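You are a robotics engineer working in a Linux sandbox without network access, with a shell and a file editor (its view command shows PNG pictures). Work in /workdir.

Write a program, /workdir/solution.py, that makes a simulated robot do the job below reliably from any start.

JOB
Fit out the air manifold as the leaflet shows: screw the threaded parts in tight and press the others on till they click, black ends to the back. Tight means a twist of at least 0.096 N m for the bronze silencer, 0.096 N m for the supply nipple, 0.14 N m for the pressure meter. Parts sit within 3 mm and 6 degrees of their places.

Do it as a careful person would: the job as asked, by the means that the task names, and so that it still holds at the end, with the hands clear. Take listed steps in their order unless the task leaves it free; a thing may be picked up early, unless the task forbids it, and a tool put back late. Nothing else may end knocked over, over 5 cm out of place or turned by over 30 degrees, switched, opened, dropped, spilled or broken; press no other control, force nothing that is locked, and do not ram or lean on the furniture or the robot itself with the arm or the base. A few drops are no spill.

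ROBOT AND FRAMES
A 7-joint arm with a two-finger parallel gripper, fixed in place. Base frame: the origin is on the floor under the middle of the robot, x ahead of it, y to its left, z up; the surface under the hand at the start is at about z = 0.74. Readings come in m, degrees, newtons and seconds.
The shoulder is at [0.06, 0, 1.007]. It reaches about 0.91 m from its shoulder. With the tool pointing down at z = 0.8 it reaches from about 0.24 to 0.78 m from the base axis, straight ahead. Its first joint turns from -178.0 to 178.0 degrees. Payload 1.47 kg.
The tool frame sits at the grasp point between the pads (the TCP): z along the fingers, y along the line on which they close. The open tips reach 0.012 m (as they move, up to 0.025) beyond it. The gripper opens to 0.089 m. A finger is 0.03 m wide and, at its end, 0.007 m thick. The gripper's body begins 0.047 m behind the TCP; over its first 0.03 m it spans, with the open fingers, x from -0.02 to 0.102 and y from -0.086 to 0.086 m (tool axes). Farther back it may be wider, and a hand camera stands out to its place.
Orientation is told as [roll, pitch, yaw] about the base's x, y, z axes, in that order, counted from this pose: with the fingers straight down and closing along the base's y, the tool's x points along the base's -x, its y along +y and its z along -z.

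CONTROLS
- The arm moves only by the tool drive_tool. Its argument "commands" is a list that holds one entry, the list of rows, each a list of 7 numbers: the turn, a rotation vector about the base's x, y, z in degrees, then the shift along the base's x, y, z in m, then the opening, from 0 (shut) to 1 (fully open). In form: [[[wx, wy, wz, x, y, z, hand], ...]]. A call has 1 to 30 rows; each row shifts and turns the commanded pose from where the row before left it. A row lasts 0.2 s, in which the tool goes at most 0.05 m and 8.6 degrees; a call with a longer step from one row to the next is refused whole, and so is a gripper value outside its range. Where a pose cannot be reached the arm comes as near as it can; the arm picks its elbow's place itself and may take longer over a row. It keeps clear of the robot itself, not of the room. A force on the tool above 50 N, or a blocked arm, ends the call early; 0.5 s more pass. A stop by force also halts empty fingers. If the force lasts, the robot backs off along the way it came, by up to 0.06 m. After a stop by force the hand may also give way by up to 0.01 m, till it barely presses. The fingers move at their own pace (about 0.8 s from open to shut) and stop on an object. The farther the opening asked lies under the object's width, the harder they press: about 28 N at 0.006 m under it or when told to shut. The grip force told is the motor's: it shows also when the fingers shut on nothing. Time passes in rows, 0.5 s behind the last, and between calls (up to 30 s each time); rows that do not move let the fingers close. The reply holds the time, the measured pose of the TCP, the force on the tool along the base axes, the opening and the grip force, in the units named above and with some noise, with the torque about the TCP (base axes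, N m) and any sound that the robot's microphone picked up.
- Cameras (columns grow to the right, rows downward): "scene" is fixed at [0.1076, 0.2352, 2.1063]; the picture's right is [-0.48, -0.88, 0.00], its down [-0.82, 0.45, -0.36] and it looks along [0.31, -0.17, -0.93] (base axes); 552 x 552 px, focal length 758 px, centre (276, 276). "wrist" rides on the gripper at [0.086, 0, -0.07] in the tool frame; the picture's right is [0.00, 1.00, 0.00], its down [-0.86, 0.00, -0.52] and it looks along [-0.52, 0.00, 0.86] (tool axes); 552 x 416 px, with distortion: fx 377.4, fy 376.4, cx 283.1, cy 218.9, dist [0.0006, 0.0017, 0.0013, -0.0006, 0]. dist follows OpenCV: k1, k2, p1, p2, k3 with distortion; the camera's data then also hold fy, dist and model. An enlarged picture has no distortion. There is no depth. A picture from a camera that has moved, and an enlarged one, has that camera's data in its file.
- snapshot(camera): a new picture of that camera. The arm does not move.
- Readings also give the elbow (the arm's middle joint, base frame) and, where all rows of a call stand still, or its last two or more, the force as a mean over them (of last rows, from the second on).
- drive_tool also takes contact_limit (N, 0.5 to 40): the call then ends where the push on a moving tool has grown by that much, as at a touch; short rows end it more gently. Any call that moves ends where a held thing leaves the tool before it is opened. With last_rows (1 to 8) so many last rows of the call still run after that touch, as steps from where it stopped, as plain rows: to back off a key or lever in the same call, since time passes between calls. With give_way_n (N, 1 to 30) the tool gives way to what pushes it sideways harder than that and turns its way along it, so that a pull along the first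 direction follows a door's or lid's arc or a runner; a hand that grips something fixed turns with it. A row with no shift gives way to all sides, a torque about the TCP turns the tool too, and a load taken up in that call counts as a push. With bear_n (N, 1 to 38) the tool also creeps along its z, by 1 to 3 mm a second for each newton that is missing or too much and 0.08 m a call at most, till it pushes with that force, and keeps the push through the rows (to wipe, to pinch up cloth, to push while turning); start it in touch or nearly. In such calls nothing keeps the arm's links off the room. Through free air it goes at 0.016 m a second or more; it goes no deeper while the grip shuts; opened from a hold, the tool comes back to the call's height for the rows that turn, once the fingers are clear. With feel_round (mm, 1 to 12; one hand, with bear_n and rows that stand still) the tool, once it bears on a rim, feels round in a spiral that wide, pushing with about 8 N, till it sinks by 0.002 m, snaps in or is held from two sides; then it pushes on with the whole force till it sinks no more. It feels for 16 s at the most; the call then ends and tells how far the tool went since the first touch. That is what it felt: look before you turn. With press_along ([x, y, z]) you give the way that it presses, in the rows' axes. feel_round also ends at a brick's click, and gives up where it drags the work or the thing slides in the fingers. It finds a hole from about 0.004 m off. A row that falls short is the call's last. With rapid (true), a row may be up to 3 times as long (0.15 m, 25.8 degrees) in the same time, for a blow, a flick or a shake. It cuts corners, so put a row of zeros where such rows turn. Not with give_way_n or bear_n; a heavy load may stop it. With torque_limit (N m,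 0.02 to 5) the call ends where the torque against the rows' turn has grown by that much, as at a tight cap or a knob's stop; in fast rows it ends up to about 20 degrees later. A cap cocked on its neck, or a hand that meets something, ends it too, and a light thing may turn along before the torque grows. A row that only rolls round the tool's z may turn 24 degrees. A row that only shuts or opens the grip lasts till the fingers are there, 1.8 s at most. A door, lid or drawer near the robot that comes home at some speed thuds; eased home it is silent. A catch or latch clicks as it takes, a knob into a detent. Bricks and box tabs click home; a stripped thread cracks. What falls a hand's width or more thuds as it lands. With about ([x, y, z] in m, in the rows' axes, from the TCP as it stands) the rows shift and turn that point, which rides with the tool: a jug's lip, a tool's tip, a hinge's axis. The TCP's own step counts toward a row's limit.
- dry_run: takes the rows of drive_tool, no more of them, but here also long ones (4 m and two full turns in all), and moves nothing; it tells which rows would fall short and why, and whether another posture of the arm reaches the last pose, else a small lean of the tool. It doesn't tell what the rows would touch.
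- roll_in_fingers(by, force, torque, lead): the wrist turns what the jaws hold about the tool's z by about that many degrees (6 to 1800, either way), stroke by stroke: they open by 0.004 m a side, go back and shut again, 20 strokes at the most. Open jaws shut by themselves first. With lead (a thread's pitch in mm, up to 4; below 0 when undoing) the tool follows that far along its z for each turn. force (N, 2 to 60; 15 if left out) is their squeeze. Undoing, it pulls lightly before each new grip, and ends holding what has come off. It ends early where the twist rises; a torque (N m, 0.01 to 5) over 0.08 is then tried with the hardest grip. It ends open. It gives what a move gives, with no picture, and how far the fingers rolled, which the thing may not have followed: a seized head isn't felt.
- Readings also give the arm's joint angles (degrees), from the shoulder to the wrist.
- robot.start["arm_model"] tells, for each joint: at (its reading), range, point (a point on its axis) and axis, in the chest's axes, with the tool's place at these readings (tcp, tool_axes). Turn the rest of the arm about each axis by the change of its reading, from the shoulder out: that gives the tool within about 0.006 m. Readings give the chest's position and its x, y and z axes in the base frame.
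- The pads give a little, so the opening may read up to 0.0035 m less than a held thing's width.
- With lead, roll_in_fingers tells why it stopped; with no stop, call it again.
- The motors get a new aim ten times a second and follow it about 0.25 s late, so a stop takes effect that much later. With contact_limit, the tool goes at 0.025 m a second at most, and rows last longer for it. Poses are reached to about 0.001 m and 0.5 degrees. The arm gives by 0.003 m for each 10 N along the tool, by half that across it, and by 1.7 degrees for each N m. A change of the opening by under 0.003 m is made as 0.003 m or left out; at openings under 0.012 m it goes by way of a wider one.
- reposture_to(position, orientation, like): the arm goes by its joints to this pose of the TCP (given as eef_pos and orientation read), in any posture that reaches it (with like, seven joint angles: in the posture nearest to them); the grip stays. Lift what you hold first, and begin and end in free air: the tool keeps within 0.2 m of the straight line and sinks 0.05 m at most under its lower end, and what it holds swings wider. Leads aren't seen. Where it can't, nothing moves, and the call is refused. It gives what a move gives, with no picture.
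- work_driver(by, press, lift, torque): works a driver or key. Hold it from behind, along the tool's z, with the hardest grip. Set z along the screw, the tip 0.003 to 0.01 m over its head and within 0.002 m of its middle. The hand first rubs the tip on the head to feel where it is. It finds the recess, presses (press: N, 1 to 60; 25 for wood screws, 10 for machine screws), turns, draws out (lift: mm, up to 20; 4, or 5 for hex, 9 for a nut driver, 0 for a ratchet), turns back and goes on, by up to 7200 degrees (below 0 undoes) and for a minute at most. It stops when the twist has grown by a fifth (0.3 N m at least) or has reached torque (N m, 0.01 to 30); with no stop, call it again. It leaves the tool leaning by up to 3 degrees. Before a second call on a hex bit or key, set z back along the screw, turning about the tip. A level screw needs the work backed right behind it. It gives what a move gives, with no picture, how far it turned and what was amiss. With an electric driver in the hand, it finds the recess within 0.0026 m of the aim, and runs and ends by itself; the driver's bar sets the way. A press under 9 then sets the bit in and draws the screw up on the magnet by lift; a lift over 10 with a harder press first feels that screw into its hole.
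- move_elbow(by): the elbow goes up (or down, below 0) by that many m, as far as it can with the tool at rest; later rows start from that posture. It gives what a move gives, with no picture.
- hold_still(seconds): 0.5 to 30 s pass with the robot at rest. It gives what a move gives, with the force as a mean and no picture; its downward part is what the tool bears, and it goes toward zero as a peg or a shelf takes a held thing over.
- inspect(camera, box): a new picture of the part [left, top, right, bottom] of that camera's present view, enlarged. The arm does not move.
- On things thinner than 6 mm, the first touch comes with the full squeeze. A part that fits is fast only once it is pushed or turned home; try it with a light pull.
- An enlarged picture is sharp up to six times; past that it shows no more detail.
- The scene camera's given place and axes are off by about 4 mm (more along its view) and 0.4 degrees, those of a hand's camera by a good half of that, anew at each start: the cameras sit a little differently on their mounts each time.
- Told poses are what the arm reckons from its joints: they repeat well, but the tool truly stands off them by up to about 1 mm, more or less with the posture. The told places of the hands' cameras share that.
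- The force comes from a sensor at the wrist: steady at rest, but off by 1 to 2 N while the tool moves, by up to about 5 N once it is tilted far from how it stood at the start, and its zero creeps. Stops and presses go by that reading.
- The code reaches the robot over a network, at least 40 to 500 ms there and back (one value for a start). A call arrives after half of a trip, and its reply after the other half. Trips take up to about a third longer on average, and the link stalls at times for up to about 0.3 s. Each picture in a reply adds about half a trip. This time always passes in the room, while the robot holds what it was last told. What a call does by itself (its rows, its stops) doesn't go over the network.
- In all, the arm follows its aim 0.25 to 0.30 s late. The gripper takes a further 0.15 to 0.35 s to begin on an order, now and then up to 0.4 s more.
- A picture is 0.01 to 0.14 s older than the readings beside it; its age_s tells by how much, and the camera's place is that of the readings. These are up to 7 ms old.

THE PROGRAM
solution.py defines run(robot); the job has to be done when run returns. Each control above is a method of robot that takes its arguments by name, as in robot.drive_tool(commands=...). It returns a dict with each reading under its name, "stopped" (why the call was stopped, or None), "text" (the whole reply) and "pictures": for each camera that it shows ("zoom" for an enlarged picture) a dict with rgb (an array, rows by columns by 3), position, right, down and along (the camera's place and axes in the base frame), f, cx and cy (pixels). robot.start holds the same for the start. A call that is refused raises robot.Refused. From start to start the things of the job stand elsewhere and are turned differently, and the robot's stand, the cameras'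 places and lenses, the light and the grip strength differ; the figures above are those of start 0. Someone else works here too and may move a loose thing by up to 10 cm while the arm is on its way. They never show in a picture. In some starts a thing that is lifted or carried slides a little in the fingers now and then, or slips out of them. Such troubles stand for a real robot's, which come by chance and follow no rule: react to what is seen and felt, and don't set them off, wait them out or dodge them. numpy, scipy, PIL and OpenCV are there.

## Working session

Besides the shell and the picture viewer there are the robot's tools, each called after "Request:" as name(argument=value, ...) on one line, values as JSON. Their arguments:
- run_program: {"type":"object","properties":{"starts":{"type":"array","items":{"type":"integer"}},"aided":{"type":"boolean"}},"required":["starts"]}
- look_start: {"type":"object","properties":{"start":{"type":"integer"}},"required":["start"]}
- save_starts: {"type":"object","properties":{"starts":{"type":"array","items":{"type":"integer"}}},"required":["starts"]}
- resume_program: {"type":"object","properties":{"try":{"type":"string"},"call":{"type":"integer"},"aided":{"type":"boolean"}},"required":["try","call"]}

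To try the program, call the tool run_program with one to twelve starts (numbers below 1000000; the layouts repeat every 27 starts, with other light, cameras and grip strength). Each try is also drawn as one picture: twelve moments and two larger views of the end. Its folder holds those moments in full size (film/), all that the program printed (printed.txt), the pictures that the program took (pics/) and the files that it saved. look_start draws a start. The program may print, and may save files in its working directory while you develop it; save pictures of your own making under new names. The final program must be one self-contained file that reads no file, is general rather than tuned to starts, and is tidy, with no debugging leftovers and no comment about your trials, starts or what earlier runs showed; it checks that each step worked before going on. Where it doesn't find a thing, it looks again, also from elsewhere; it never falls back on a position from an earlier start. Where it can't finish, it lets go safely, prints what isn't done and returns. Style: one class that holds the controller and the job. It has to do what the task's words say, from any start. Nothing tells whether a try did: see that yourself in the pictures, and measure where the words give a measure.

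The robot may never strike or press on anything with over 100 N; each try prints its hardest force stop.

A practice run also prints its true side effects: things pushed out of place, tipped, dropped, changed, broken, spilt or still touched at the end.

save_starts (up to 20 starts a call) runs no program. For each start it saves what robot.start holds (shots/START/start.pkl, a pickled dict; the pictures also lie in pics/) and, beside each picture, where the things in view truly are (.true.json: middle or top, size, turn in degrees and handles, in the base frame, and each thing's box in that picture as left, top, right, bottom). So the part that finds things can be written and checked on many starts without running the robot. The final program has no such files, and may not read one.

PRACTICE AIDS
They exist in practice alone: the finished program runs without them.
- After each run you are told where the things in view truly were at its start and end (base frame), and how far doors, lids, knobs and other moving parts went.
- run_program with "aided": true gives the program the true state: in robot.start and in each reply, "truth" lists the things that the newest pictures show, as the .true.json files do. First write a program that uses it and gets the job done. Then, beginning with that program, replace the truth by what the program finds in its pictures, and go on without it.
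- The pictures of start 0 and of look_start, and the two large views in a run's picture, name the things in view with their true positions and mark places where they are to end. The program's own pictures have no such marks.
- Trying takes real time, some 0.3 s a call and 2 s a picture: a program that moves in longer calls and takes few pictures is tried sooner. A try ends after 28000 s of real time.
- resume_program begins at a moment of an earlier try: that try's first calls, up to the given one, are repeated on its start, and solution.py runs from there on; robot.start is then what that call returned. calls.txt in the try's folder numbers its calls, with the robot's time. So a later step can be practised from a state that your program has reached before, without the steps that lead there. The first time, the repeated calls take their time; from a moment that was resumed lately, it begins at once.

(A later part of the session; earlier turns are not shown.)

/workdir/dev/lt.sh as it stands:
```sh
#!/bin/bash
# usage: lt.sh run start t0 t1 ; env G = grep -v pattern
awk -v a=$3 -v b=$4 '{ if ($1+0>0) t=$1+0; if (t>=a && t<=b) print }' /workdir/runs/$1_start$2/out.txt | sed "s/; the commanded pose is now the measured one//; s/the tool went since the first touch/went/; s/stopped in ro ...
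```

```bash
cd /workdir; dev/lt.sh 029 67 580 1043
```

```text
 580.4 proud 0.96 [-0.37,0.16,-0.04]
 580.4 ===== nipple 0 -141 cpu 27.0
 587.7 study nipple shares 0.7 0.67 tilt 90.74 at [693.12,-325.65,750.24] low 0.3
 587.7 plan nipple lay w 22.0 theta 78.74 lean 12.0 costs 0.5 5.77 early 0.0
 593.4 hover share 0.58 shift [-0.08,0.05,0.03] [0.04,0.01,-0.49]
 596.8 down [-0.44,-0.08,0.44] False [0.7,0.0,-0.5]
 598.2 grip 22.1 [1.3,0.2,-0.3]
 612.0 bench True [0.03,0.3,0.49] [0.6,0.1,-0.2]
 620.8 study nipple shares 0.6 0.6 tilt 91.05 at [480.72,-439.49,749.97] low 0.05
 620.8 plan nipple lay w 22.0 theta 79.05 lean 12.0 costs 0.22 5.35 early 0.0
 626.7 hover share 0.45 shift [-0.15,0.04,0.04] [0.02,0.07,0.09]
 630.3 down [0.02,0.64,-0.45] False [0.8,0.3,-0.6]
 631.5 grip 22.1 [0.9,0.4,-0.4]
 640.0 bench True [0.61,0.45,0.15] [1.1,0.5,-0.4]
 648.8 study nipple shares 0.59 0.58 tilt 91.2 at [480.35,-439.54,750.05] low 0.14
 648.8 plan nipple lay w 22.0 theta 91.2 lean 0.0 costs 0.22 5.37 early 0.0
 654.8 hover share 0.45 shift [-0.24,-0.11,0.02] [-0.01,0.14,0.15]
 658.2 down [0.1,0.65,-0.9] False [0.7,0.0,-0.2]
 659.6 grip 22.1 [0.9,0.3,0.0]
 668.3 bench True [0.57,-0.02,0.12] [0.6,0.3,-0.3]
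 677.3 study nipple shares 0.57 0.58 tilt 91.31 at [480.75,-439.43,750.12] low 0.2
 677.3 plan nipple lay w 22.0 theta 91.31 lean 0.0 costs 0.22 5.33 early 0.0
 683.2 hover share 0.47 shift [-0.34,-0.26,0.02] [-0.04,0.13,0.13]
 686.6 down [0.5,0.56,-0.78] False [0.6,0.5,-0.1]
 688.2 grip 22.1 [0.3,0.6,0.1]
 696.7 bench True [0.82,0.15,0.71] [0.3,0.2,0.0]
 705.6 study nipple shares 0.63 0.63 tilt 91.12 at [480.86,-439.25,749.85] low -0.1
 705.6 plan nipple lay w 22.0 theta 79.12 lean 12.0 costs 0.22 5.36 early 0.0
 711.4 hover share 0.47 shift [-0.3,-0.1,0.04] [0.06,0.05,0.27]
 714.8 down [0.54,0.69,-0.33] False [0.7,0.2,0.0]
 716.2 grip 22.1 [0.8,0.5,-0.4]
 724.8 bench True [0.6,-0.01,0.24] [0.7,0.5,-0.1]
 734.4 study nipple shares 0.59 0.59 tilt 91.16 at [481.32,-439.48,750.1] low 0.18
 734.4 plan nipple lay w 22.0 theta 91.16 lean 0.0 costs 0.22 5.37 early 0.0
 741.1 hover share 0.47 shift [-0.46,-0.23,0.03] [0.01,0.12,0.16]
 744.5 down [-0.04,0.12,0.06] False [0.6,0.0,-0.1]
 745.9 grip 22.1 [0.5,0.1,-0.1]
 754.5 bench True [0.12,0.0,0.56] [0.7,0.1,0.0]
 763.4 study nipple shares 0.58 0.59 tilt 91.09 at [480.37,-440.11,749.85] low -0.09
 763.4 plan nipple lay w 22.0 theta 91.09 lean 0.0 costs 0.22 5.37 early 0.0
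 769.5 hover share 0.44 shift [-0.43,-0.31,0.03] [0.01,0.04,-0.27]
 772.9 down [0.2,0.48,0.53] False [0.5,0.2,0.0]
 774.4 grip 22.1 [0.8,0.2,-0.3]
 783.0 bench True [0.39,-0.12,-0.01] [0.3,0.5,0.5]
 792.1 study nipple shares 0.59 0.59 tilt 91.27 at [480.93,-439.86,750.24] low 0.33
 792.1 plan nipple lay w 22.0 theta 91.27 lean 0.0 costs 0.22 5.33 early 0.0
 798.3 hover share 0.45 shift [-0.16,-0.19,0.02] [-0.01,0.11,0.37]
 801.7 down [-0.15,0.05,0.12] False [0.6,0.3,0.1]
 803.1 grip 22.1 [0.3,0.2,0.2]
 811.8 bench True [0.3,-0.23,0.59] [0.6,0.5,0.2]
 820.7 study nipple shares 0.61 0.61 tilt 91.34 at [480.09,-440.35,750.35] low 0.45
 820.7 plan nipple lay w 22.0 theta 79.34 lean 12.0 costs 0.21 5.36 early 0.0
 828.0 hover share 0.49 shift [-0.04,0.14,0.02] [0.0,0.07,0.2]
 831.5 down [0.14,0.02,0.25] False [0.7,0.0,0.0]
 833.0 grip 22.1 [0.8,0.3,-0.3]
 841.9 bench True [0.18,-0.29,0.82] [1.0,0.6,0.1]
 850.6 study nipple shares 0.58 0.58 tilt 91.19 at [480.08,-440.78,749.97] low 0.06
 850.6 plan nipple lay w 22.0 theta 79.19 lean 12.0 costs 0.23 5.35 early 0.0
 856.6 hover share 0.45 shift [-0.35,-0.16,0.04] [-0.01,0.08,0.2]
 860.0 down [0.46,-0.04,0.33] False [0.6,0.3,0.4]
 861.4 grip 22.1 [0.6,0.4,0.2]
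 870.1 bench True [0.21,-0.53,0.07] [0.8,0.2,-0.3]
 878.9 study nipple shares 0.58 0.58 tilt 91.23 at [480.07,-440.73,750.01] low 0.1
 878.9 plan nipple lay w 22.0 theta 79.23 lean 12.0 costs 0.22 5.35 early 0.0
 884.7 hover share 0.46 shift [-0.3,-0.01,0.05] [-0.01,0.07,0.19]
 888.1 down [0.42,0.16,0.38] False [0.5,0.4,-0.1]
 889.5 grip 22.1 [0.9,0.2,0.0]
 898.1 bench True [0.34,-0.23,0.41] [1.0,-0.2,-0.3]
 906.9 study nipple shares 0.58 0.58 tilt 91.27 at [480.51,-440.47,750.22] low 0.32
 906.9 plan nipple lay w 22.0 theta 91.27 lean 0.0 costs 0.22 5.33 early 0.0
 913.1 hover share 0.47 shift [0.0,-0.17,0.01] [-0.02,0.14,0.02]
 916.4 down [-0.21,-0.14,0.13] False [0.7,0.0,0.0]
 918.0 grip 22.1 [0.8,0.1,-0.1]
 926.6 bench True [0.26,-0.04,0.48] [0.9,0.0,0.0]
 935.5 study nipple shares 0.6 0.6 tilt 91.14 at [480.15,-440.14,750.23] low 0.29
 935.5 plan nipple lay w 22.0 theta 79.14 lean 12.0 costs 0.22 5.36 early 0.0
 941.2 hover share 0.45 shift [0.04,0.23,0.03] [0.03,0.08,0.38]
 944.8 down [0.11,-0.06,-0.2] False [0.8,0.4,-0.3]
 946.3 grip 22.1 [0.9,0.3,-0.5]
 954.7 bench True [0.18,0.01,0.6] [0.7,0.1,-0.2]
 963.5 study nipple shares 0.59 0.59 tilt 91.19 at [480.13,-440.36,750.16] low 0.26
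 963.5 plan nipple lay w 22.0 theta 79.19 lean 12.0 costs 0.22 5.35 early 0.0
 969.4 hover share 0.45 shift [-0.05,-0.26,0.03] [0.0,0.07,0.07]
 972.8 down [0.31,0.4,0.15] False [0.6,-0.1,-0.1]
 974.2 grip 22.1 [0.8,0.4,-0.2]
 982.9 bench True [0.56,-0.25,0.64] [0.4,-0.1,-0.1]
 991.7 study nipple shares 0.57 0.57 tilt 91.03 at [480.41,-440.07,749.83] low -0.09
 991.7 plan nipple lay w 22.0 theta 79.03 lean 12.0 costs 0.22 5.35 early 0.0
 997.7 hover share 0.43 shift [-0.31,-0.03,0.04] [-0.01,0.03,0.17]
 1001.1 down [0.2,0.1,0.51] False [0.5,0.1,-0.2]
 1002.5 grip 22.1 [0.3,-0.3,0.0]
 1011.1 bench True [-0.08,-0.5,0.2] [0.6,0.3,-0.5]
 1019.9 study nipple shares 0.59 0.59 tilt 91.21 at [479.73,-440.62,750.22] low 0.31
 1019.9 plan nipple lay w 22.0 theta 91.21 lean 0.0 costs 0.22 5.37 early 0.0
 1026.1 hover share 0.45 shift [-0.19,-0.11,0.02] [-0.01,0.14,-0.23]
 1029.4 down [-0.13,0.12,-0.17] False [0.6,0.7,0.1]
 1030.8 grip 22.1 [0.6,0.2,0.3]
 1039.5 bench True [0.41,-0.49,0.38] [0.5,0.0,0.1]
 1042.3 ===== cap 34 120 cpu 55.58
```

```bash
cd /workdir; cat dev/src/d_plan.py; diff dev/src_old6/d_plan.py dev/src/d_plan.py
```

```text
from c_vision import *
#---


# ---------------------------------------------------------------- choosing grasps and places

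LEANS = np.array([0, 12, -12, 25, -25, 35, -35, 45, -45, 53, -53, 59, -59, 64, -64])
HOVER = 0.04
TIP_GAP = 1.3 * MM


def reach(arm, goals, near, seeds=3):
    """For each goal the easiest posture that reaches it, and how awkward that is; infinite where there is none."""
    index = arm.tree.query(pose_key(goals), seeds)[1]
    postures, reached = follow(arm, np.repeat(goals, seeds, axis=0), arm.postures[index.ravel()], 14, 8)
    costs = np.where(reached, strain(arm, postures) + 0.08 * np.abs(postures - near).sum(axis=1), np.inf)
    best = costs.reshape(-1, seeds).argmin(axis=1) + seeds * np.arange(len(goals))
    return postures[best], costs[best]


def hand_room(tools, opening, closed, level, obstacles):
    """The room that the hand leaves to the obstacles; the palm must also stay well off the bench."""
    bench = box(0, 2000, -2000, 2000, 0, level / MM)
    palm = clearance(placed(tools, PALM), joined([obstacles, bench])) - 4 * MM
    return np.minimum(palm, clearance(placed(tools, finger_solids(opening, closed)), obstacles, 0.006))


def arm_room(arm, postures, level, obstacles):
    return clearance(link_solids(arm, postures), joined([obstacles, box(250, 2000, -2000, 2000, 0, level / MM)]))


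def hand_axes(grip, frame):
    """The ways to turn the hand so that it closes on a part by this grip and comes from above, more or less."""
    if grip.axis is None:
        lying = abs(frame[2, 2]) < 0.97
        first = unit(np.cross(frame[:3, 2], Z if lying else X))
        closings = turn(frame[:3, 2], np.arange(0, 360, 180 if lying else 15))[:, :3, :3] @ first
    else:
        closings = np.outer([1, -1], frame[:3, :3] @ grip.axis)
    closings = closings[np.abs(closings[:, 2]) < 0.65]
    down = axes_along(closings * closings[:, 2:] - Z, closings)
    return (down[:, None] @ turn(Y, LEANS)[:, :3, :3]).reshape(-1, 3, 3)


def roughly(kind, frame):
    """The kind as it is taken only to be set down elsewhere: from any side, whichever way the part lies."""
    grips, corners = [], kind.shape.corners
    for axis in turn(Z, np.arange(0, 180, 7.5))[:, :3, 0] @ frame[:3, :3]:
        along = corners @ axis
        centre = kind.shape.middle + axis * ((along.min() + along.max()) / 2 - axis @ kind.shape.middle)
        grips.append(Record(axis=axis, width=np.ptp(along), least=8 * MM, points=centre + 2 * MM * CUBE, centre=centre,
                            charge=30 * np.ptp(along)))
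    return Record(**{**vars(kind), 'grips': [grip for grip in grips if grip.width < FULL_OPENING - 12 * MM],
                     'sides': frame[2:3, :3]})


def top_in_hand(kind, purpose, axes):
    """For hands turned so on the part, the part's direction that ends on top, and whether the hand can do that."""
    tops = kind.sides if purpose == 'lay' else Z[None]
    steep = -axes[:, :, 2] @ tops.T
    top = tops[(steep - 3 * np.abs(axes[:, :, 1] @ tops.T)).argmax(axis=1)]
    steep, level = -np.sum(axes[:, :, 2] * top, axis=1), np.abs(np.sum(axes[:, :, 1] * top, axis=1))
    return top, (steep > (0.997 if purpose == 'fit' else 0.38)) & (level < 0.2)


def grasp_places(kind, grip, frame, axes, purpose, floor):
    """Where the fingers may sit for each turn of the hand: the TCP, a cost and the turn's number.

    The pads should cover much of the grip, and the fingertips must clear the ground both here and at the goal."""
    local = frame[:3, :3].T @ axes
    top = top_in_hand(kind, purpose, local)[0]
    sideways = np.arange(-14, 15, 2) if purpose != 'fit' else np.array([0] if kind.round else [0, -3, 3])
    aside, bite = (values[None] * MM for values in np.meshgrid(sideways, np.arange(-6, 22, 0.5), indexing='ij'))
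    across, along = (((grip.points - grip.centre) @ local[..., None, k])[:, None, None, :, 0] for k in (0, 2))
    depth = np.minimum(14 * MM - np.abs(across - aside[..., None]), 15 * MM - np.abs(bite[..., None] - along - 16 * MM))
    cover = ramp(depth, 0, 2 * MM).mean(axis=-1)

    def lowest_tip(up):
        x, y, z = (up[:, None] @ local)[:, 0].T[..., None, None]
        return (up @ grip.centre)[:, None, None] + aside * x + bite * z - 15 * MM * abs(x) - (grip.width / 2 + 0.01) * abs(y)

    here = frame[2, 3] + lowest_tip(np.tile(frame[2, :3], (len(axes), 1))) - floor
    there = lowest_tip(top) - ((top @ kind.shape.corners.T).min(axis=1)[:, None, None] if purpose == 'lay' else 0)
    least = 2.5 * MM if purpose == 'fit' else 6 * MM - kind.stem if purpose == 'stand' and kind.stem else TIP_GAP
    costs = (6 * (0.8 - cover).clip(0) + 150 * (TIP_GAP - there).clip(0) + 100 * (3 * MM - here).clip(0)
             + np.abs(aside) * (150 if purpose == 'fit' else 20) + 10 * np.abs(bite - 8 * MM))
    costs[(cover < 0.27) | (there < least)] = np.inf
    options = []
    for step in (0, 4 * MM, 8 * MM):
        allowed = np.where(here > TIP_GAP + step, costs, np.inf)
        turn_, column = np.nonzero(np.isfinite(allowed.min(axis=2)))
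        options.append(np.stack([turn_, column, allowed.argmin(axis=2)[turn_, column]], axis=1))
    turn_, column, row = np.unique(np.concatenate(options), axis=0).T
    places = (carry(frame, grip.centre) + axes[turn_, :, 0] * aside[0, column, row, None]
              + axes[turn_, :, 2] * (bite[0, column, row, None] - tip_reach(grip.width)))
    return places, costs[turn_, column, row], turn_


def grasps(arm, near, kind, frame, purpose, floor, level, obstacles):
    """The ways to take a part for a purpose ('fit', 'stand' or 'lay'), the best first."""
    found = []
    solids = placed(frame, kind.shape.solids)
    for grip in kind.grips[:1 if purpose == 'fit' and kind.round else None]:
        wider = (2 * solids[1][:, 3] > grip.width + 2 * MM) & (grip.axis is None)
        axes = hand_axes(grip, frame)
        axes = axes[top_in_hand(kind, purpose, frame[:3, :3].T @ axes)[1]]
        if not len(axes):
            continue
        tools = pose(carry(frame, grip.centre) - 0.017 * axes[:, :, 2], axes)
        postures, awkward = reach(arm, raised(tools, HOVER), near)
        fine = np.isfinite(awkward) & follow(arm, tools, postures, 4)[1] & (arm_room(arm, postures, level + HOVER, obstacles) > 0)
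        if not fine.any():
            continue
        places, costs, number = grasp_places(kind, grip, frame, axes[fine], purpose, floor)
        costs += awkward[fine][number] + grip.charge
        order = np.argsort(costs)[:700]
        tools, costs, number = pose(places[order], axes[fine][number[order]]), costs[order], number[order]
        for slack in (12 * MM, 6 * MM):
            room = hand_room(tools, grip.width + slack, grip.width, level, obstacles)
            free = (room > 1.2 * MM) & (clearance(placed(tools, PALM), solids) > 5 * MM)
            free &= clearance(placed(tools, finger_solids(grip.width)), (solids[0][wider], solids[1][wider])) > MM
            total = costs + 200 * (4 * MM - room).clip(0) + 60 * (12 * MM - slack)
            for k in (min(np.flatnonzero(free & (number == n)), key=total.__getitem__) for n in set(number[free])):
                found.append(Record(tool=tools[k], hand=inverse(frame) @ tools[k], width=grip.width, least=grip.least,
                                    opening=grip.width + slack, posture=postures[fine][number[k]], cost=total[k]))
    return sorted(found, key=lambda grasp: grasp.cost)


def goals_at(kind, purpose, hand, sites):
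    """The poses in which a part, held so, could be left at the sites, and the sites' numbers."""
    rest = np.eye(4)
    if purpose == 'lay':
        top = top_in_hand(kind, purpose, hand[None, :3, :3])[0][0]
        rest = inverse(pose(axes=axes_along(top, np.cross(top, [0.3, 0.4, 0.9]))))
        rest = pose(-np.append(carry(rest, kind.shape.middle)[:2], carry(rest, kind.shape.corners)[:, 2].min())) @ rest
    yaws = [0] if purpose == 'fit' and not kind.round else np.arange(0, 360, 15 if len(sites) < 5 else 30)
    goals = (sites[:, None] @ turn(Z, yaws) @ rest).reshape(-1, 4, 4)
    return goals, np.repeat(np.arange(len(sites)), len(yaws))


def tips_below(tools, width, heights):
    """By how much the hand has to stay above these poses for its fingertips to clear surfaces at those heights."""
    corners = np.array([[x, y, tip_reach(width), 1] for x in (-0.0155, 0.0155) for y in (-width / 2 - 0.01, width / 2 + 0.01)])
    return (heights + TIP_GAP - (tools[..., 2, :] @ corners.T).min(axis=-1)).clip(0)


def placings(arm, near, kind, purpose, hand, width, sites, level, obstacles):
    """The ways to put down a part that is held so at one of the sites, the best first."""
    goals, site = goals_at(kind, purpose, hand, sites)
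    tools = goals @ hand
    early = tips_below(tools, width, sites[site, 2, 3])
    room = hand_room(raised(tools, early + (3 * MM if purpose != 'fit' else 0)), width + 6 * MM, None, level, obstacles)
    vacant = clearance(placed(raised(goals, kind.lead + 2 * MM), kind.shape.solids), obstacles, MM) > 0
    free = np.flatnonzero(vacant & (room > MM))
    if not len(free):
        return []
    postures, costs = reach(arm, raised(tools[free], 0.025), near, 2)
    costs[~follow(arm, tools[free], postures, 4)[1] | (arm_room(arm, postures, level + 0.025, obstacles) < 0)] = np.inf
    costs += 150 * (4 * MM - room[free]).clip(0) + 0.15 * site[free]
    if purpose == 'lay':
        costs += 0.03 * (angle(-goals[free, :3, 2], goals[free, :3, 3] * [1, 1, 0]) - 30).clip(0)
    return [Record(frame=goals[free[k]], site=sites[site[free[k]]], posture=postures[k], cost=costs[k], early=early[free[k]])
            for k in np.argsort(costs) if np.isfinite(costs[k])]


def free_spots(level, bench, obstacles, near):
    """Places on the bench within easy reach, with room all round and well off its edges, the handiest first."""
    grid = np.array([[x, y, level] for x in np.arange(0.36, 0.66, 0.04) for y in np.arange(-0.52, 0.53, 0.04)])
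    grid = grid[[0.42 < np.hypot(x, y) < 0.66 and inside(bench, (x, y)) > 0.14 for x, y, _ in grid]]
    brink = np.array([max(0.28 - inside(bench, place), 0) for place in grid])
    frames = pose(grid)
    room = clearance(placed(frames, rod(2, 0, 60)), obstacles, 0.11)
    inward = pose(grid - 0.13 * unit(grid * [1, 1, 0]))
    costs = (30 * (0.11 - room) + 8 * (0.08 - clearance(placed(inward, rod(2, 0, 60)), obstacles, 0.08))
             + np.linalg.norm(grid - near, axis=1) + 3 * np.abs(np.hypot(grid[:, 0], grid[:, 1]) - 0.52) + 10 * brink)
    chosen = []
    for k in np.argsort(costs):
        if not chosen or room[k] > 0.045 and np.linalg.norm(grid[chosen] - grid[k], axis=1).min() > 0.07:
            chosen.append(k)
    return frames[chosen[:6]]
84c84
<     least = 2.5 * MM if purpose == 'fit' else -5 * MM if purpose == 'stand' and kind.stem else TIP_GAP
---
>     least = 2.5 * MM if purpose == 'fit' else 6 * MM - kind.stem if purpose == 'stand' and kind.stem else TIP_GAP
159c159
<     costs += 150 * (4 * MM - room[free]).clip(0) + 0.05 * site[free]
---
>     costs += 150 * (4 * MM - room[free]).clip(0) + 0.15 * site[free]
167c167
<     """Places on the bench within easy reach and with room all round, the handiest first."""
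---
>     """Places on the bench within easy reach, with room all round and well off its edges, the handiest first."""
169a170
>     brink = np.array([max(0.28 - inside(bench, place), 0) for place in grid])
174c175
<              + np.linalg.norm(grid - near, axis=1) + 3 * np.abs(np.hypot(grid[:, 0], grid[:, 1]) - 0.52))
---
>              + np.linalg.norm(grid - near, axis=1) + 3 * np.abs(np.hypot(grid[:, 0], grid[:, 1]) - 0.52) + 10 * brink)
```

```bash
cd /workdir; cat dev/src/b_models.py; cat dev/t11.py; cat dev/early.py
```

```text
from a_geom import *
#---


# ---------------------------------------------------------------- what things look like (sizes in mm)

def turned(colour, diameters, heights, x=0, y=0, sides=20):
    """A convex piece round an upright axis; the diameters are taken over its corners."""
    diameters, heights = np.broadcast_arrays(diameters, heights)
    turns = np.arange(sides) * 2 * np.pi / sides
    circle = np.stack([np.cos(turns), np.sin(turns), 0 * turns], axis=1) / 2
    mean = np.average(diameters[1:] + diameters[:-1], weights=np.diff(heights)) / 2
    return Record(colour=colour, rings=np.array([circle * d + [x, y, z] for d, z in zip(diameters, heights)]) * MM,
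                  solid=rod(mean * np.cos(np.pi / sides / 2), heights[0], heights[-1], x, y))


def slab(colour, x0, x1, y0, y1, z0, z1):
    rings = np.array([[[x0, y0, z], [x1, y0, z], [x1, y1, z], [x0, y1, z]] for z in (z0, z1)]) * MM
    return Record(colour=colour, rings=rings, solid=box(x0, x1, y0, y1, z0, z1))


def hole(diameter, x, y, z=0):
    return turned('shade', diameter, (z - 0.05, z + 0.05), x, y, sides=16)


def model(spacing, *pieces):
    """Points along the edges of convex pieces, each with its direction and the two faces that meet there."""
    samples = []
    for number, piece in enumerate(pieces):
        rings, onward = piece.rings, np.roll(piece.rings, -1, axis=1)
        sides = unit(np.cross(unit(onward - rings)[1:], unit(np.diff(rings, axis=0))))
        up = np.broadcast_to(Z, sides[:1].shape)
        for edges in ((rings, onward, np.concatenate([-up, sides]), np.concatenate([sides, up])),
                      (rings[:-1], rings[1:], sides, np.roll(sides, 1, axis=1))):
            for a, b, face, other in zip(*(part.reshape(-1, 3) for part in edges)):
                length = np.linalg.norm(b - a)
                count = int(length / (spacing * MM) + 1) * (length > 0.4 * MM)
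                samples += [[*(a + (b - a) * (k + 0.5) / count), *unit(b - a), *face, *other, length / count, number]
                            for k in range(count)]
    samples = np.array(samples)
    corners = np.concatenate([piece.rings.reshape(-1, 3) for piece in pieces])
    numbers = samples[:, 13].astype(int)
    creased = np.array([piece.colour in ('metal', 'grey') and piece.rings.shape[1] <= 6 for piece in pieces])
    return Record(points=samples[:, :3], tangents=samples[:, 3:6], faces=samples[:, 6:12].reshape(-1, 2, 3),
                  lengths=samples[:, 12], piece=numbers, creased=creased[numbers], corners=corners,
                  colours=np.array([piece.colour for piece in pieces]), solids=joined(p.solid for p in pieces),
                  middle=(corners.min(axis=0) + corners.max(axis=0)) / 2, size=np.ptp(corners, axis=0).max())


STATIONS = {'red': 63, 'green': 21, 'blue': -21, 'white': -63}
THREADED_HOLES = {'meter': [(-30, 122)], 'silencer': [(37, -110), (-37, -110)], 'nipple': [(0, -141)]}
CAP_STEM = (34, 120)
WIDE_HOLES = [(27, 74), (27, 28), (27, -14), (27, -70)]
NARROW_HOLES = [(-27, 72), (-27, 26), (-27, -20), (-27, -66)]

MANIFOLD = model(
    7, slab('white', -55, 55, -86, 86, -32, 0), slab('metal', -55, 55, -158, -86, -32, 0),
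    slab('metal', -55, 55, 86, 152, -32, 0), slab('metal', -62, 62, -181, 175, -36, -32),
    turned('metal', 10, (0, 12), *CAP_STEM, sides=12),
    *[slab(colour, -23, -15, y - 13, y + 13, 0, 0.05) for colour, y in STATIONS.items() if colour != 'white'],
    *[turned('brass', d, (0, 5.5), x, y, sides=12) for y in STATIONS.values() for d, x in ((8.1, 2), (5.1, 38))],
    *[hole(10.4, -38, y) for y in STATIONS.values()],
    *[hole(12.2, x, y) for holes in THREADED_HOLES.values() for x, y in holes])
HOLDER = model(7, slab('white', -50, 50, -96, 96, -18, 0), *[hole(12.9, x, y) for x, y in WIDE_HOLES],
               *[hole(11, x, y) for x, y in NARROW_HOLES])
LEAFLET = model(15, slab('white', 0, 3, -210, 210, 0, 305))


def thread(colour):
    return turned(colour, (10, 11.5, 11.5), (-9, -8, 0), sides=16)


def valve_model(colour):
    return model(3.5, slab(colour, -31, 31, -12, 12, 0, 29.9), slab('black', 5.5, 30, -10.7, 10.7, 29.9, 47.6),
                 slab('white', -20.1, 20.1, 12, 12.1, 13.4, 24.6), slab('white', -20.1, 20.1, -12.1, -12, 13.4, 24.6),
                 turned('yellow', 6, (29.9, 32), x=-19.7, sides=8), turned('metal', 8, (47.6, 50), x=18, sides=8))


MODELS = dict(
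    meter=model(3, turned('black', (37, 40, 40, 37), (9, 10.5, 27.6, 29.1), sides=28),
                turned('white', 35.7, (29.1, 29.2), sides=28), turned('brass', 15, (0, 9), sides=12), thread('brass')),
    silencer=model(2, turned('brass', 22, (0, 11.5), sides=6), turned('brass', (17.4, 13.6, 10.6), (11.5, 34.2, 35.7)),
                   thread('brass')),
    nipple=model(2, turned('metal', 22, (0, 12), sides=6), turned('metal', 12.5, (12, 21), sides=16),
                 turned('metal', 9.2, (21, 26), sides=16), turned('metal', (11, 11, 9), (26, 33.7, 34.7), sides=16),
                 thread('metal')),
    cap=model(3, turned('orange', (29.8, 29.8, 26.4), (0, 21.8, 24), sides=24), hole(13.4, 0, 0)),
    red=valve_model('red'), green=valve_model('green'), blue=valve_model('blue'),
    blank=model(3, slab('grey', -31, 31, -12, 12, 0, 17.9), slab('black', 16, 28, -10, 10, 17.9, 18),
                hole(8.6, -18, 0), hole(5.6, 18, 0)),
    fitting=model(2, turned('black', (14, 15.9, 15.9, 14), (0, 1, 15.4, 16.4)), turned('blue', 14, (16.4, 21)),
                  turned('metal', (8.5, 10.1, 10.1), (-9.4, -8.2, 0), sides=16)),
    stopper=model(2, turned('brass', (13.6, 16, 16, 13.6), (0, 1.2, 16.6, 17.8)),
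                  turned('brass', (7, 10, 10), (-10.2, -8.7, 0), sides=16)))


# ---------------------------------------------------------------- how the parts lie, are held and are fitted

# How much of a part's outline a picture must confirm. Bare metal mirrors the mat, and plain shapes match by chance.
LEAST_SHARE = 0.45
LEAST_SHARES = dict(nipple=0.33, cap=0.55, blank=0.55, stopper=0.55)


def grip(axis, width, *spans, charge=0):
    """A way to close the fingers on a part: along that axis, or across a round one, with points for the pads to cover."""
    lines = [np.linspace(low, high, 1 if low == high else 5 if axis is not None else 8) for low, high in spans]
    points = np.array(np.meshgrid(*lines)).reshape(3, -1).T * MM
    return Record(axis=axis, width=width * MM, least=(width - 5) * MM, points=points, centre=points.mean(axis=0), charge=charge)


def kind_of(name, patch, rests, sides, grips, crown, lead, stem=0, torque=None):
    """A kind of part. `patch` is the colour to look out for, with its radius and its height on the part.

    `sides` are the directions that may point up when it is laid down, `crown` is the point to press on,
    and `lead` tells how far above its seat the part stands when it misses its hole."""
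    shape, (colour, radius, height) = MODELS[name], patch
    rests = raised(np.array(rests), -(np.array(rests)[:, 2, :3] @ shape.corners.T).min(axis=1))
    return Record(name=name, shape=shape, colour=colour, radius=radius * MM, anchor=height * MM * Z, rests=rests,
                  sides=np.array(sides), grips=grips, round=grips[0].axis is None, crown=np.array(crown) * MM, lead=lead * MM,
                  stem=stem * MM, torque=torque, least_share=LEAST_SHARES.get(name, LEAST_SHARE))


def round_kind(name, patch, tilts, bands, top, stem=0, torque=None):
    """A round part that rests at these tilts, at the first of them when it lies on its side.

    `bands` maps the diameters by which it can be held to the heights between which they lie."""
    middle = (top - stem) / 2
    grips = [grip(None, diameter, (0, 0), (0, 0), band) for diameter, band in bands.items()]
    grips.append(grip(Z, top + stem, (-3, 3), (-3, 3), (middle, middle), charge=1.5))
    sides = turn(Z, np.arange(0, 360, 5))[:, :3, :3] @ turn(Y, -tilts[0])[:3, 2]
    rests = [turn(Y, tilt) @ turn(Z, 30) for tilt in tilts]
    return kind_of(name, patch, rests, sides, grips, (0, 0, top), stem or 12, stem, torque)


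def block_kind(name, patch, height, crown, tallest, more_rests=()):
    """A valve or the blanking plate; `tallest` tells how high it is at its black end."""
    rests = [turn(X, roll) for roll in (0, 90, -90, 180)] + [turn(Y, 90), turn(Y, -90), *more_rests]
    grips = [grip(Y, 24, (-14, 14), (0, 0), (3, height - 3)), grip(X, 62, (0, 0), (-9, 9), (3, height - 3)),
             grip(Z, tallest, (12, 22), (-4, 4), (tallest / 2, tallest / 2), charge=1.5)]
    return kind_of(name, patch, rests, (Y, -Y), grips, crown, 7.8)


KINDS = {part.name: part for part in (
    *[block_kind(colour, (colour, 9, 16), 30, (5.5, 0, 47.6), 50, [turn(Y, -25) @ turn(X, 180)])
      for colour in ('red', 'green', 'blue')],
    round_kind('cap', ('orange', 9, 12), (90, 0, 180), {30: (2, 22)}, 24),
    round_kind('silencer', ('brass', 6, 13), (97, 180, 0), {22: (0.5, 11.5), 16: (18, 34)}, 36, stem=9, torque=0.096),
    round_kind('stopper', ('yellow', 5, 7), (90, 180, 0), {16: (1, 17)}, 18, stem=10),
    round_kind('fitting', ('blue', 2.2, 18), (90, 180, 0), {16: (1, 16)}, 21, stem=10),
    round_kind('meter', ('grey', 11, 19), (90, 0, 53, 180), {40: (10, 28)}, 29, stem=9, torque=0.14),
    block_kind('blank', ('white', 8, 9), 18, (0, 0, 18), 18),
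    round_kind('nipple', ('grey', 4, 9), (90, 180, 0), {22: (0.5, 11.5)}, 35, stem=9, torque=0.096))}

STEPS = [(name, *place) for name, places in THREADED_HOLES.items() for place in places] + [('cap', *CAP_STEM)] + [
    ('blank' if colour == 'white' else colour, 20, y) for colour, y in STATIONS.items()] + [
    ('stopper' if colour == 'white' else 'fitting', -38, y) for colour, y in STATIONS.items()]

MANIFOLD_SOLIDS = joined([box(-55, 55, -158, 152, -36, 0), box(-62, 62, -181, 175, -36, -32), rod(10, 0, 12, *CAP_STEM),
                          *[rod(10, -32, -29, x, y) for x in (-52, 52) for y in (-171, 165)],
                          box(-3, 41, -68, 68, 0, 7)])
MANIFOLD_TOP = Record(x=(-55, 55), y=(-158, 152), z=0, holes=[step[1:] for step in STEPS])
MANIFOLD_NOOKS = [*[Record(x=(-62, 62), y=ledge, z=-32, holes=[]) for ledge in ((-181, -168), (162, 175))],
                  *[Record(x=side, y=(-181, 175), z=-36, holes=[]) for side in ((-76, -65), (65, 76))]]
HOLDER_SOLIDS = box(-50, 50, -96, 96, -18, 0)
HOLDER_TOP = Record(x=(-50, 50), y=(-96, 96), z=0, holes=WIDE_HOLES + NARROW_HOLES)
LEAFLET_LEAN = turn(Y, 29)
LEAFLET_SOLIDS = joined([placed(LEAFLET_LEAN, box(-2, 20, -212, 212, 0, 307)), box(70, 200, -212, 212, 0, 110),
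                         box(130, 170, -212, 212, 0, 220)])
# offline: plan whole jobs from the first list of parts of earlier runs
from t6 import *
import e_job,d_plan
from multiprocessing import Pool
class Rb:
    Refused=KeyError
    start=pickle.load(open('/workdir/shots/6/start.pkl','rb'))
job=e_job.ManifoldJob(Rb()); job.trace=lambda *a:None
def work(a):
    d,(d_plan.EDGE,d_plan.RANK,d_plan.SPARE)=a
    M,H=fixtures(d); job.manifold,job.holder,job.level=M,H,M[2,3]-.036; x,y=M[:2,3]
    job.bench=np.float32([[x-.39,y-.7],[x+.45,y-.7],[x+.45,y+.7],[x-.39,y+.7]])[:,None]
    job.fixtures=joined([placed(M,MANIFOLD_SOLIDS),placed(H,HOLDER_SOLIDS),box((x+.17)*1e3,2000,y*1e3-220,y*1e3+220,0,1000)])
    items=pickle.load(open(sorted(glob.glob(d+'/k/*scan.pkl'))[0],'rb'))[1]
    job.loose=[Record(kind=KINDS[n],frame=fr,floor=job.level,known=True) for n,fr in items]; job.fitted=[]; out=[]
    for n,x,y in STEPS:
        p=next((p for p in job.loose if p.kind.name==n),None); lays=0
        for _ in range(5 if p else 0):
            m=job.plan(p,site_on(M,x,y),lays)
            if not m: out.append((n,'none',0,0,0,0)); break
            out.append((n,m.purpose,inside(job.bench,m.placing.frame[:3,3]) if m.placing.site[2,3]<job.level+.01 else 0,m.cost,m.placing.early/MM,np.linalg.norm((p.frame-m.placing.frame)[:2,3])))
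            p.frame,p.floor=m.placing.frame,m.placing.site[2,3]; lays+=m.purpose=='lay'; job.posture=m.placing.posture
            if m.purpose=='fit': job.forget(p); job.fitted.append(p); break
    return out
if __name__=='__main__':
    D=[d for d in sorted(glob.glob('/workdir/runs/028_start*')) if glob.glob(d+'/k/*scan.pkl')]
    for par in eval(sys.argv[1]):
        R=sum(Pool(2).map(work,[(d,par) for d in D]),[])
        print(par,len(D),{k:sum(r[1]==k for r in R) for k in ('lay','stand','fit','none')},'edge',np.percentile([r[2] for r in R if r[2]],[5,25,50,75]).round(2),'cost',round(np.mean([r[3] for r in R]),2),
              'dist',round(np.mean([r[5] for r in R]),3),'early',{n:np.percentile([r[4] for r in R if r[0]==n and r[1]=='stand'],[50,100]).round(1).tolist() for n in ('nipple','fitting')})
import glob,re,sys,collections,numpy as np
R=collections.defaultdict(list)
for f in sorted(glob.glob(f'/workdir/runs/{sys.argv[1]}_start*/out.txt')):
    cur=None
    for l in open(f):
        m=re.search(r'plan (\w+) (\w+) .*w (\S+) theta (\S+) lean (\S+) .* early (\S+)',l)
        if m: cur=dict(k=m[1],p=m[2],w=float(m[3]),th=float(m[4]),lean=float(m[5]),e=float(m[6]),s=f.split('start')[1][:2]); continue
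        if not cur or cur['p']!='stand': continue
        m=re.search(r' grip (\S+)',l)
        if m: cur['g']=float(m[1])
        m=re.search(r'beside \w+ (\S+)',l)
        if m: cur['b']=float(m[1])
        m=re.search(r'entry \w+ \[.*, (\S+)\] early (\S+)',l) 
        if m: cur['z']=float(m[1]); cur['e2']=float(m[2]); R[cur['k']].append(cur); cur=None
for k,v in R.items():
    d=np.array([c['e2']-c['e'] for c in v]); print(k,len(v),'planned',np.percentile([c['e'] for c in v],[10,50,90]).round(1),'extra',np.percentile(d,[0,10,50,90,100]).round(1),'>7.5:',sum(c['e2']>7.5 for c in v))
    if k in sys.argv[2:]: print('  ',' | '.join(f"{c['s']} l{c['lean']:.0f} g{c['g']} {c['e']:.1f}>{c['e2']:.1f} z{c['z']:.1f}" for c in v))
```

```bash
cd /workdir; python3 dev/early.py '029' nipple; python3 dev/early.py '02[2-8]' nipple; grep -c "plan nipple lay" runs/02[489]_start*/out.txt | sed 's/runs.//; s/.out.txt//' | tr '\n' ' '
```

```text
meter 7 planned [0. 0. 0.] extra [0. 0. 0. 0. 0.] >7.5: 0
silencer 24 planned [0. 0. 0.] extra [0. 0. 0. 0. 0.] >7.5: 0
nipple 12 planned [4.4 4.4 4.5] extra [-0.6 -0.4  0.9  3.5  3.8] >7.5: 3
   47 l64 g22.1 4.5>4.7 z2.0 | 47 l64 g22.1 4.5>3.9 z1.5 | 58 l64 g22.0 4.5>7.7 z5.6 | 61 l64 g22.1 4.4>8.2 z6.4 | 66 l64 g21.9 4.4>7.0 z5.3 | 68 l64 g22.1 4.4>6.7 z4.6 | 69 l64 g22.0 4.5>4.3 z1.5 | 70 l64 g22.1 4.5>4.3 z3.1 | 71 l64 g22.0 4.4>4.2 z1.4 | 72 l64 g22.1 4.4>6.1 z3.9 | 73 l64 g22.1 4.4>3.9 z2.4 | 74 l64 g22.0 4.5>8.1 z7.3
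fitting 34 planned [4.3 5.3 5.5] extra [-0.5 -0.2  1.2  2.6  3.2] >7.5: 7
stopper 12 planned [4.  5.  5.4] extra [-1.2 -0.7  1.   1.9  2.7] >7.5: 0
silencer 49 planned [0. 0. 0.] extra [0. 0. 0. 0. 0.] >7.5: 0
nipple 36 planned [6.1 6.3 6.5] extra [-1.1 -0.2  2.   3.5  3.9] >7.5: 21
   30 l64 g22.1 6.4>8.8 z6.3 | 31 l59 g22.0 6.6>6.2 z3.5 | 32 l59 g22.0 6.4>9.3 z6.9 | 33 l64 g22.1 6.2>6.5 z4.1 | 34 l25 g21.8 6.2>5.1 z8.1 | 38 l64 g21.8 6.4>6.6 z3.5 | 45 l64 g21.9 6.1>6.5 z7.6 | 46 l64 g22.0 6.2>5.2 z2.3 | 47 l59 g22.1 6.6>9.5 z7.3 | 47 l64 g22.1 6.3>6.5 z4.6 | 48 l64 g22.0 6.2>7.2 z4.7 | 49 l64 g22.1 6.1>7.5 z5.0 | 54 l64 g21.9 6.1>8.1 z5.1 | 55 l64 g22.0 6.3>8.1 z6.7 | 56 l64 g22.1 6.2>6.1 z8.1 | 57 l64 g22.0 6.2>8.0 z5.9 | 58 l64 g22.0 6.5>9.7 z7.8 | 58 l64 g22.0 6.3>10.2 z9.0 | 58 l64 g22.0 6.3>9.4 z7.9 | 58 l64 g22.0 6.6>9.6 z8.4 | 58 l64 g22.0 6.2>9.8 z8.6 | 58 l64 g22.0 6.5>9.3 z8.1 | 58 l64 g22.0 6.5>10.1 z8.7 | 58 l64 g22.0 6.2>10.0 z8.7 | 58 l64 g22.0 6.5>8.9 z7.5 | 58 l64 g22.0 6.2>9.0 z7.8 | 58 l64 g22.0 6.5>9.0 z7.6 | 59 l64 g22.0 6.3>8.7 z6.0 | 60 l59 g22.0 6.3>7.2 z5.5 | 61 l64 g22.1 6.1>9.6 z7.9 | 61 l64 g22.1 6.5>8.5 z8.5 | 62 l64 g22.4 6.5>8.9 z7.8 | 63 l64 g22.0 6.2>5.3 z3.5 | 63 l64 g22.0 6.5>6.7 z4.5 | 64 l64 g22.1 6.2>6.7 z7.0 | 65 l64 g22.0 6.2>7.1 z5.2
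fitting 68 planned [4.6 5.5 6.4] extra [-3.3 -1.1  1.1  2.5  3. ] >7.5: 17
stopper 24 planned [4.5 5.4 6.4] extra [-1.8 -1.2  0.5  2.2  3. ] >7.5: 5
meter 11 planned [0. 0. 0.] extra [0.  0.  0.  1.3 2. ] >7.5: 0
024_start30:1 024_start31:1 024_start32:0 024_start33:1 024_start34:1 024_start35:1 024_start38:1 024_start45:1 024_start46:1 024_start47:1 024_start48:1 024_start49:1 028_start54:1 028_start55:2 028_start56:2 028_start57:1 028_start58:5 028_start59:1 028_start60:0 028_start61:2 028_start62:1 028_start63:2 028_start64:1 028_start65:1 029_start47:13 029_start58:5 029_start61:1 029_start66:2 029_start67:16 029_start68:2 029_start69:12 029_start70:5 029_start71:7 029_start72:1 029_start73:1 029_start74:2 
```

```bash
cd /workdir; grep -h "plan nipple stand" runs/02[489]_start*/out.txt | cut -c1-130; cat dev/t6.py | head -40
```

```text
  616.0 plan nipple stand  w 22.0 theta 26.61 lean 64.0 costs 5.0 2.33 early 6.41
  593.3 plan nipple stand  w 22.0 theta 31.58 lean 59.0 costs 5.0 2.24 early 6.56
  561.4 plan nipple stand  w 22.0 theta 31.01 lean 59.0 costs 5.68 2.22 early 6.4
  681.3 plan nipple stand  w 22.0 theta 26.36 lean 64.0 costs 5.38 2.32 early 6.15
  626.6 plan nipple stand  w 22.0 theta 65.72 lean 25.0 costs 4.62 2.55 early 6.22
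  668.3 plan nipple stand  w 22.0 theta 24.54 lean 64.0 costs 5.39 2.31 early 6.48
  834.4 plan nipple stand  w 22.0 theta 25.66 lean 64.0 costs 4.98 2.28 early 6.41
  616.2 plan nipple stand  w 22.0 theta 27.32 lean 64.0 costs 4.55 2.26 early 6.08
  771.3 plan nipple stand  w 22.0 theta 26.2 lean 64.0 costs 4.88 2.27 early 6.18
  774.6 plan nipple stand  w 22.0 theta 31.41 lean 59.0 costs 4.74 2.42 early 6.57
 1009.3 plan nipple stand  w 22.0 theta 26.6 lean 64.0 costs 4.81 3.69 early 6.34
  587.1 plan nipple stand  w 22.0 theta 26.33 lean 64.0 costs 4.72 2.26 early 6.18
  746.9 plan nipple stand  w 22.0 theta 26.15 lean 64.0 costs 5.44 2.25 early 6.11
  720.5 plan nipple stand  w 22.0 theta 26.16 lean 64.0 costs 5.19 2.33 early 6.1
  699.6 plan nipple stand  w 22.0 theta 26.68 lean 64.0 costs 5.17 2.34 early 6.3
  947.1 plan nipple stand  w 22.0 theta 25.08 lean 64.0 costs 5.03 2.77 early 6.19
  578.8 plan nipple stand  w 22.0 theta 26.25 lean 64.0 costs 4.95 2.32 early 6.2
  616.5 plan nipple stand  w 22.0 theta 27.11 lean 64.0 costs 5.02 2.35 early 6.5
  904.4 plan nipple stand  w 22.0 theta 26.54 lean 64.0 costs 4.5 2.21 early 6.3
 1201.2 plan nipple stand  w 22.0 theta 26.5 lean 64.0 costs 7.24 2.2 early 6.28
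 1480.4 plan nipple stand  w 22.0 theta 26.05 lean 64.0 costs 7.87 2.23 early 6.57
 1732.9 plan nipple stand  w 22.0 theta 26.22 lean 64.0 costs 10.25 2.23 early 6.18
 2019.8 plan nipple stand  w 22.0 theta 25.8 lean 64.0 costs 12.9 2.23 early 6.48
 2337.2 plan nipple stand  w 22.0 theta 27.17 lean 64.0 costs 11.0 2.35 early 6.52
 2621.3 plan nipple stand  w 22.0 theta 26.31 lean 64.0 costs 16.21 2.23 early 6.21
 2947.5 plan nipple stand  w 22.0 theta 27.01 lean 64.0 costs 14.06 2.35 early 6.46
 3221.3 plan nipple stand  w 22.0 theta 26.3 lean 64.0 costs 19.27 2.23 early 6.21
 3530.0 plan nipple stand  w 22.0 theta 25.86 lean 64.0 costs 17.02 2.35 early 6.5
  732.7 plan nipple stand  w 22.0 theta 26.68 lean 64.0 costs 4.59 2.22 early 6.35
  789.1 plan nipple stand  w 22.0 theta 29.39 lean 59.0 costs 4.75 2.18 early 6.34
  697.7 plan nipple stand  w 22.0 theta 26.41 lean 64.0 costs 4.97 2.29 early 6.23
  841.8 plan nipple stand  w 22.0 theta 27.4 lean 64.0 costs 7.35 2.21 early 6.11
 1134.9 plan nipple stand  w 22.0 theta 27.07 lean 64.0 costs 10.45 2.2 early 6.47
  768.9 plan nipple stand  w 22.0 theta 26.01 lean 64.0 costs 5.6 2.33 early 6.47
  789.7 plan nipple stand  w 22.0 theta 26.28 lean 64.0 costs 4.94 2.27 early 6.21
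  906.2 plan nipple stand  w 22.0 theta 27.21 lean 64.0 costs 4.34 2.2 early 6.45
  720.4 plan nipple stand  w 22.0 theta 26.34 lean 64.0 costs 4.64 2.28 early 6.18
  671.5 plan nipple stand  w 22.0 theta 26.11 lean 64.0 costs 5.31 2.3 early 6.16
 1003.0 plan nipple stand  w 22.0 theta 26.47 lean 64.0 costs 5.07 2.53 early 4.5
 1230.8 plan nipple stand  w 22.0 theta 26.59 lean 64.0 costs 5.06 2.53 early 4.54
  796.5 plan nipple stand  w 22.0 theta 26.39 lean 64.0 costs 5.73 2.3 early 4.45
  658.9 plan nipple stand  w 22.0 theta 26.38 lean 64.0 costs 5.53 2.3 early 4.44
  628.3 plan nipple stand  w 22.0 theta 26.23 lean 64.0 costs 5.41 2.23 early 4.44
  726.2 plan nipple stand  w 22.0 theta 26.24 lean 64.0 costs 5.63 2.33 early 4.41
  950.3 plan nipple stand  w 22.0 theta 26.59 lean 64.0 costs 6.33 2.38 early 4.46
  645.8 plan nipple stand  w 22.0 theta 25.97 lean 64.0 costs 5.44 2.58 early 4.34
  793.8 plan nipple stand  w 22.0 theta 26.49 lean 64.0 costs 8.02 3.97 early 4.51
  826.2 plan nipple stand  w 22.0 theta 26.45 lean 64.0 costs 4.81 2.21 early 4.45
  847.7 plan nipple stand  w 22.0 theta 26.24 lean 64.0 costs 6.44 2.29 early 4.36
  626.5 plan nipple stand  w 22.0 theta 26.2 lean 64.0 costs 5.4 2.31 early 4.41
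  741.2 plan nipple stand  w 22.0 theta 26.39 lean 64.0 costs 5.47 2.26 early 4.38
  700.5 plan nipple stand  w 22.0 theta 26.67 lean 64.0 costs 4.72 2.57 early 4.55
# offline: candidates near the manifold's ledges in kept scans
from vt import *
import glob,sys
from multiprocessing import Pool
def fixtures(d):
    M=H=None
    for f in sorted(glob.glob(d+'/k/*site.pkl')):
        v,items,T=pickle.load(open(f,'rb'))
        if items[1][0]=='M' and M is None: M=items[1][1]
        if items[1][0]=='H' and H is None: H=items[1][1]
        if M is not None and H is not None: return M,H
def work(f):
    M,H=fixtures(f.split('/k/')[0])
    v,items,T=pickle.load(open(f,'rb')); v.rgb=np.float32(v.rgb)
    others=joined([placed(M,MANIFOLD_SOLIDS),placed(H,HOLDER_SOLIDS)]+[placed(fr,MODELS[n].solids,1.5*MM) for n,fr in items])
    level=M[2,3]-.036; bench=np.float32([[.2,-.8],[1,-.8],[1,.8],[.2,.8]])[:,None]
    out=[]; t=time.time()
    for tag,found in (('bench',find_parts(KINDS.values(),[v],level,bench,others)),*[('ledge',find_on_top(KINDS.values(),v,M,face,others)) for face in MANIFOLD_FACES[1:]]):
        for m in distinct(found,2*list(KINDS)):
            p=carry(inverse(M),carry(m.frame,m.kind.shape.middle))/MM
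            if abs(p[0])<70 and 150<abs(p[1])<190 or tag=='ledge':
                out.append((tag,m.kind.name,p.round().tolist(),round(m.gain/m.kind.shape.size,2),round(clearance(solids_of(m),others)[0]/MM,1)))
    return f,out,time.time()-t
if __name__=='__main__':
    fs=sorted(glob.glob('/workdir/runs/018_start6/k/*scan.pkl'))[:12]
    for s in (3,4,5,7,8,11,18,19,20,21,22): fs+=sorted(glob.glob(f'/workdir/runs/018_start{s}/k/*scan.pkl'))[:3]
    for f,out,t in Pool(2).imap(work,fs): print(f.split('runs/')[1][:-13],round(t,1),out)
```

```bash
cd /workdir; ls dev dev/src_old* | head -80; grep -rn "nipple" dev/src_old*/b_models.py tmp/v0*.py | grep -i "round_kind\|bands\|grip" | cut -c1-220; grep -h "plan nipple" runs/*/out.txt | awk '{print $4,$6}' | sort | uniq -c
```

```text
dev:
__pycache__
base.py
build.py
cal0.npy
collect.py
dbg1.py
devrun.py
early.py
edges.py
exp1.py
exp2.py
exp3.py
exp4.py
fix.pkl
geo.py
kin.py
kv.py
lg.sh
lt.sh
m1.py
mkw.py
mont.py
near.pkl
p1.py
p2.py
rolls.py
showlog.py
sm.py
src
src_old3
src_old4
src_old5
src_old6
t1.py
t10.py
t11.py
t2.py
t3.py
t4.py
t5.py
t6.py
t7.py
t8.py
t9.py
top.py
v1.py
v10.py
v11.py
v12.py
v13.py
v2.py
v3.py
v4.py
v5.py
v6.py
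v7.py
v8.py
v9.py
vt.py
w2.pkl
worlds.pkl

dev/src_old3:
__pycache__
a_geom.py
b_models.py
c_vision.py
d_plan.py
e_job.py

dev/src_old4:
__pycache__
a_geom.py
b_models.py
c_vision.py
d_plan.py
e_job.py

dev/src_old5:
dev/src_old3/b_models.py:136:    round_kind('nipple', ('grey', 4, 9), (90, 180), {22: (0.5, 11.5)}, 35, stem=9, torque=0.096))}
dev/src_old4/b_models.py:147:    round_kind('nipple', ('grey', 4, 9), (90, 180), {22: (0.5, 11.5)}, 35, stem=9, torque=0.096))}
dev/src_old5/b_models.py:151:    round_kind('nipple', ('grey', 4, 9), (90, 180), {22: (0.5, 11.5)}, 35, stem=9, torque=0.096))}
dev/src_old6/b_models.py:152:    round_kind('nipple', ('grey', 4, 9), (90, 180, 0), {22: (0.5, 11.5)}, 35, stem=9, torque=0.096))}
tmp/v018.py:363:    round_kind('nipple', ('grey', 4, 9), (90, 180), {22: (0.5, 11.5)}, 35, stem=9, torque=0.096))}
tmp/v020.py:363:    round_kind('nipple', ('grey', 4, 9), (90, 180), {22: (0.5, 11.5)}, 35, stem=9, torque=0.096))}
     75 fit 22.0
    128 lay 22.0
      4 lay 44.0
      5 lay w
     95 stand 22.0
```

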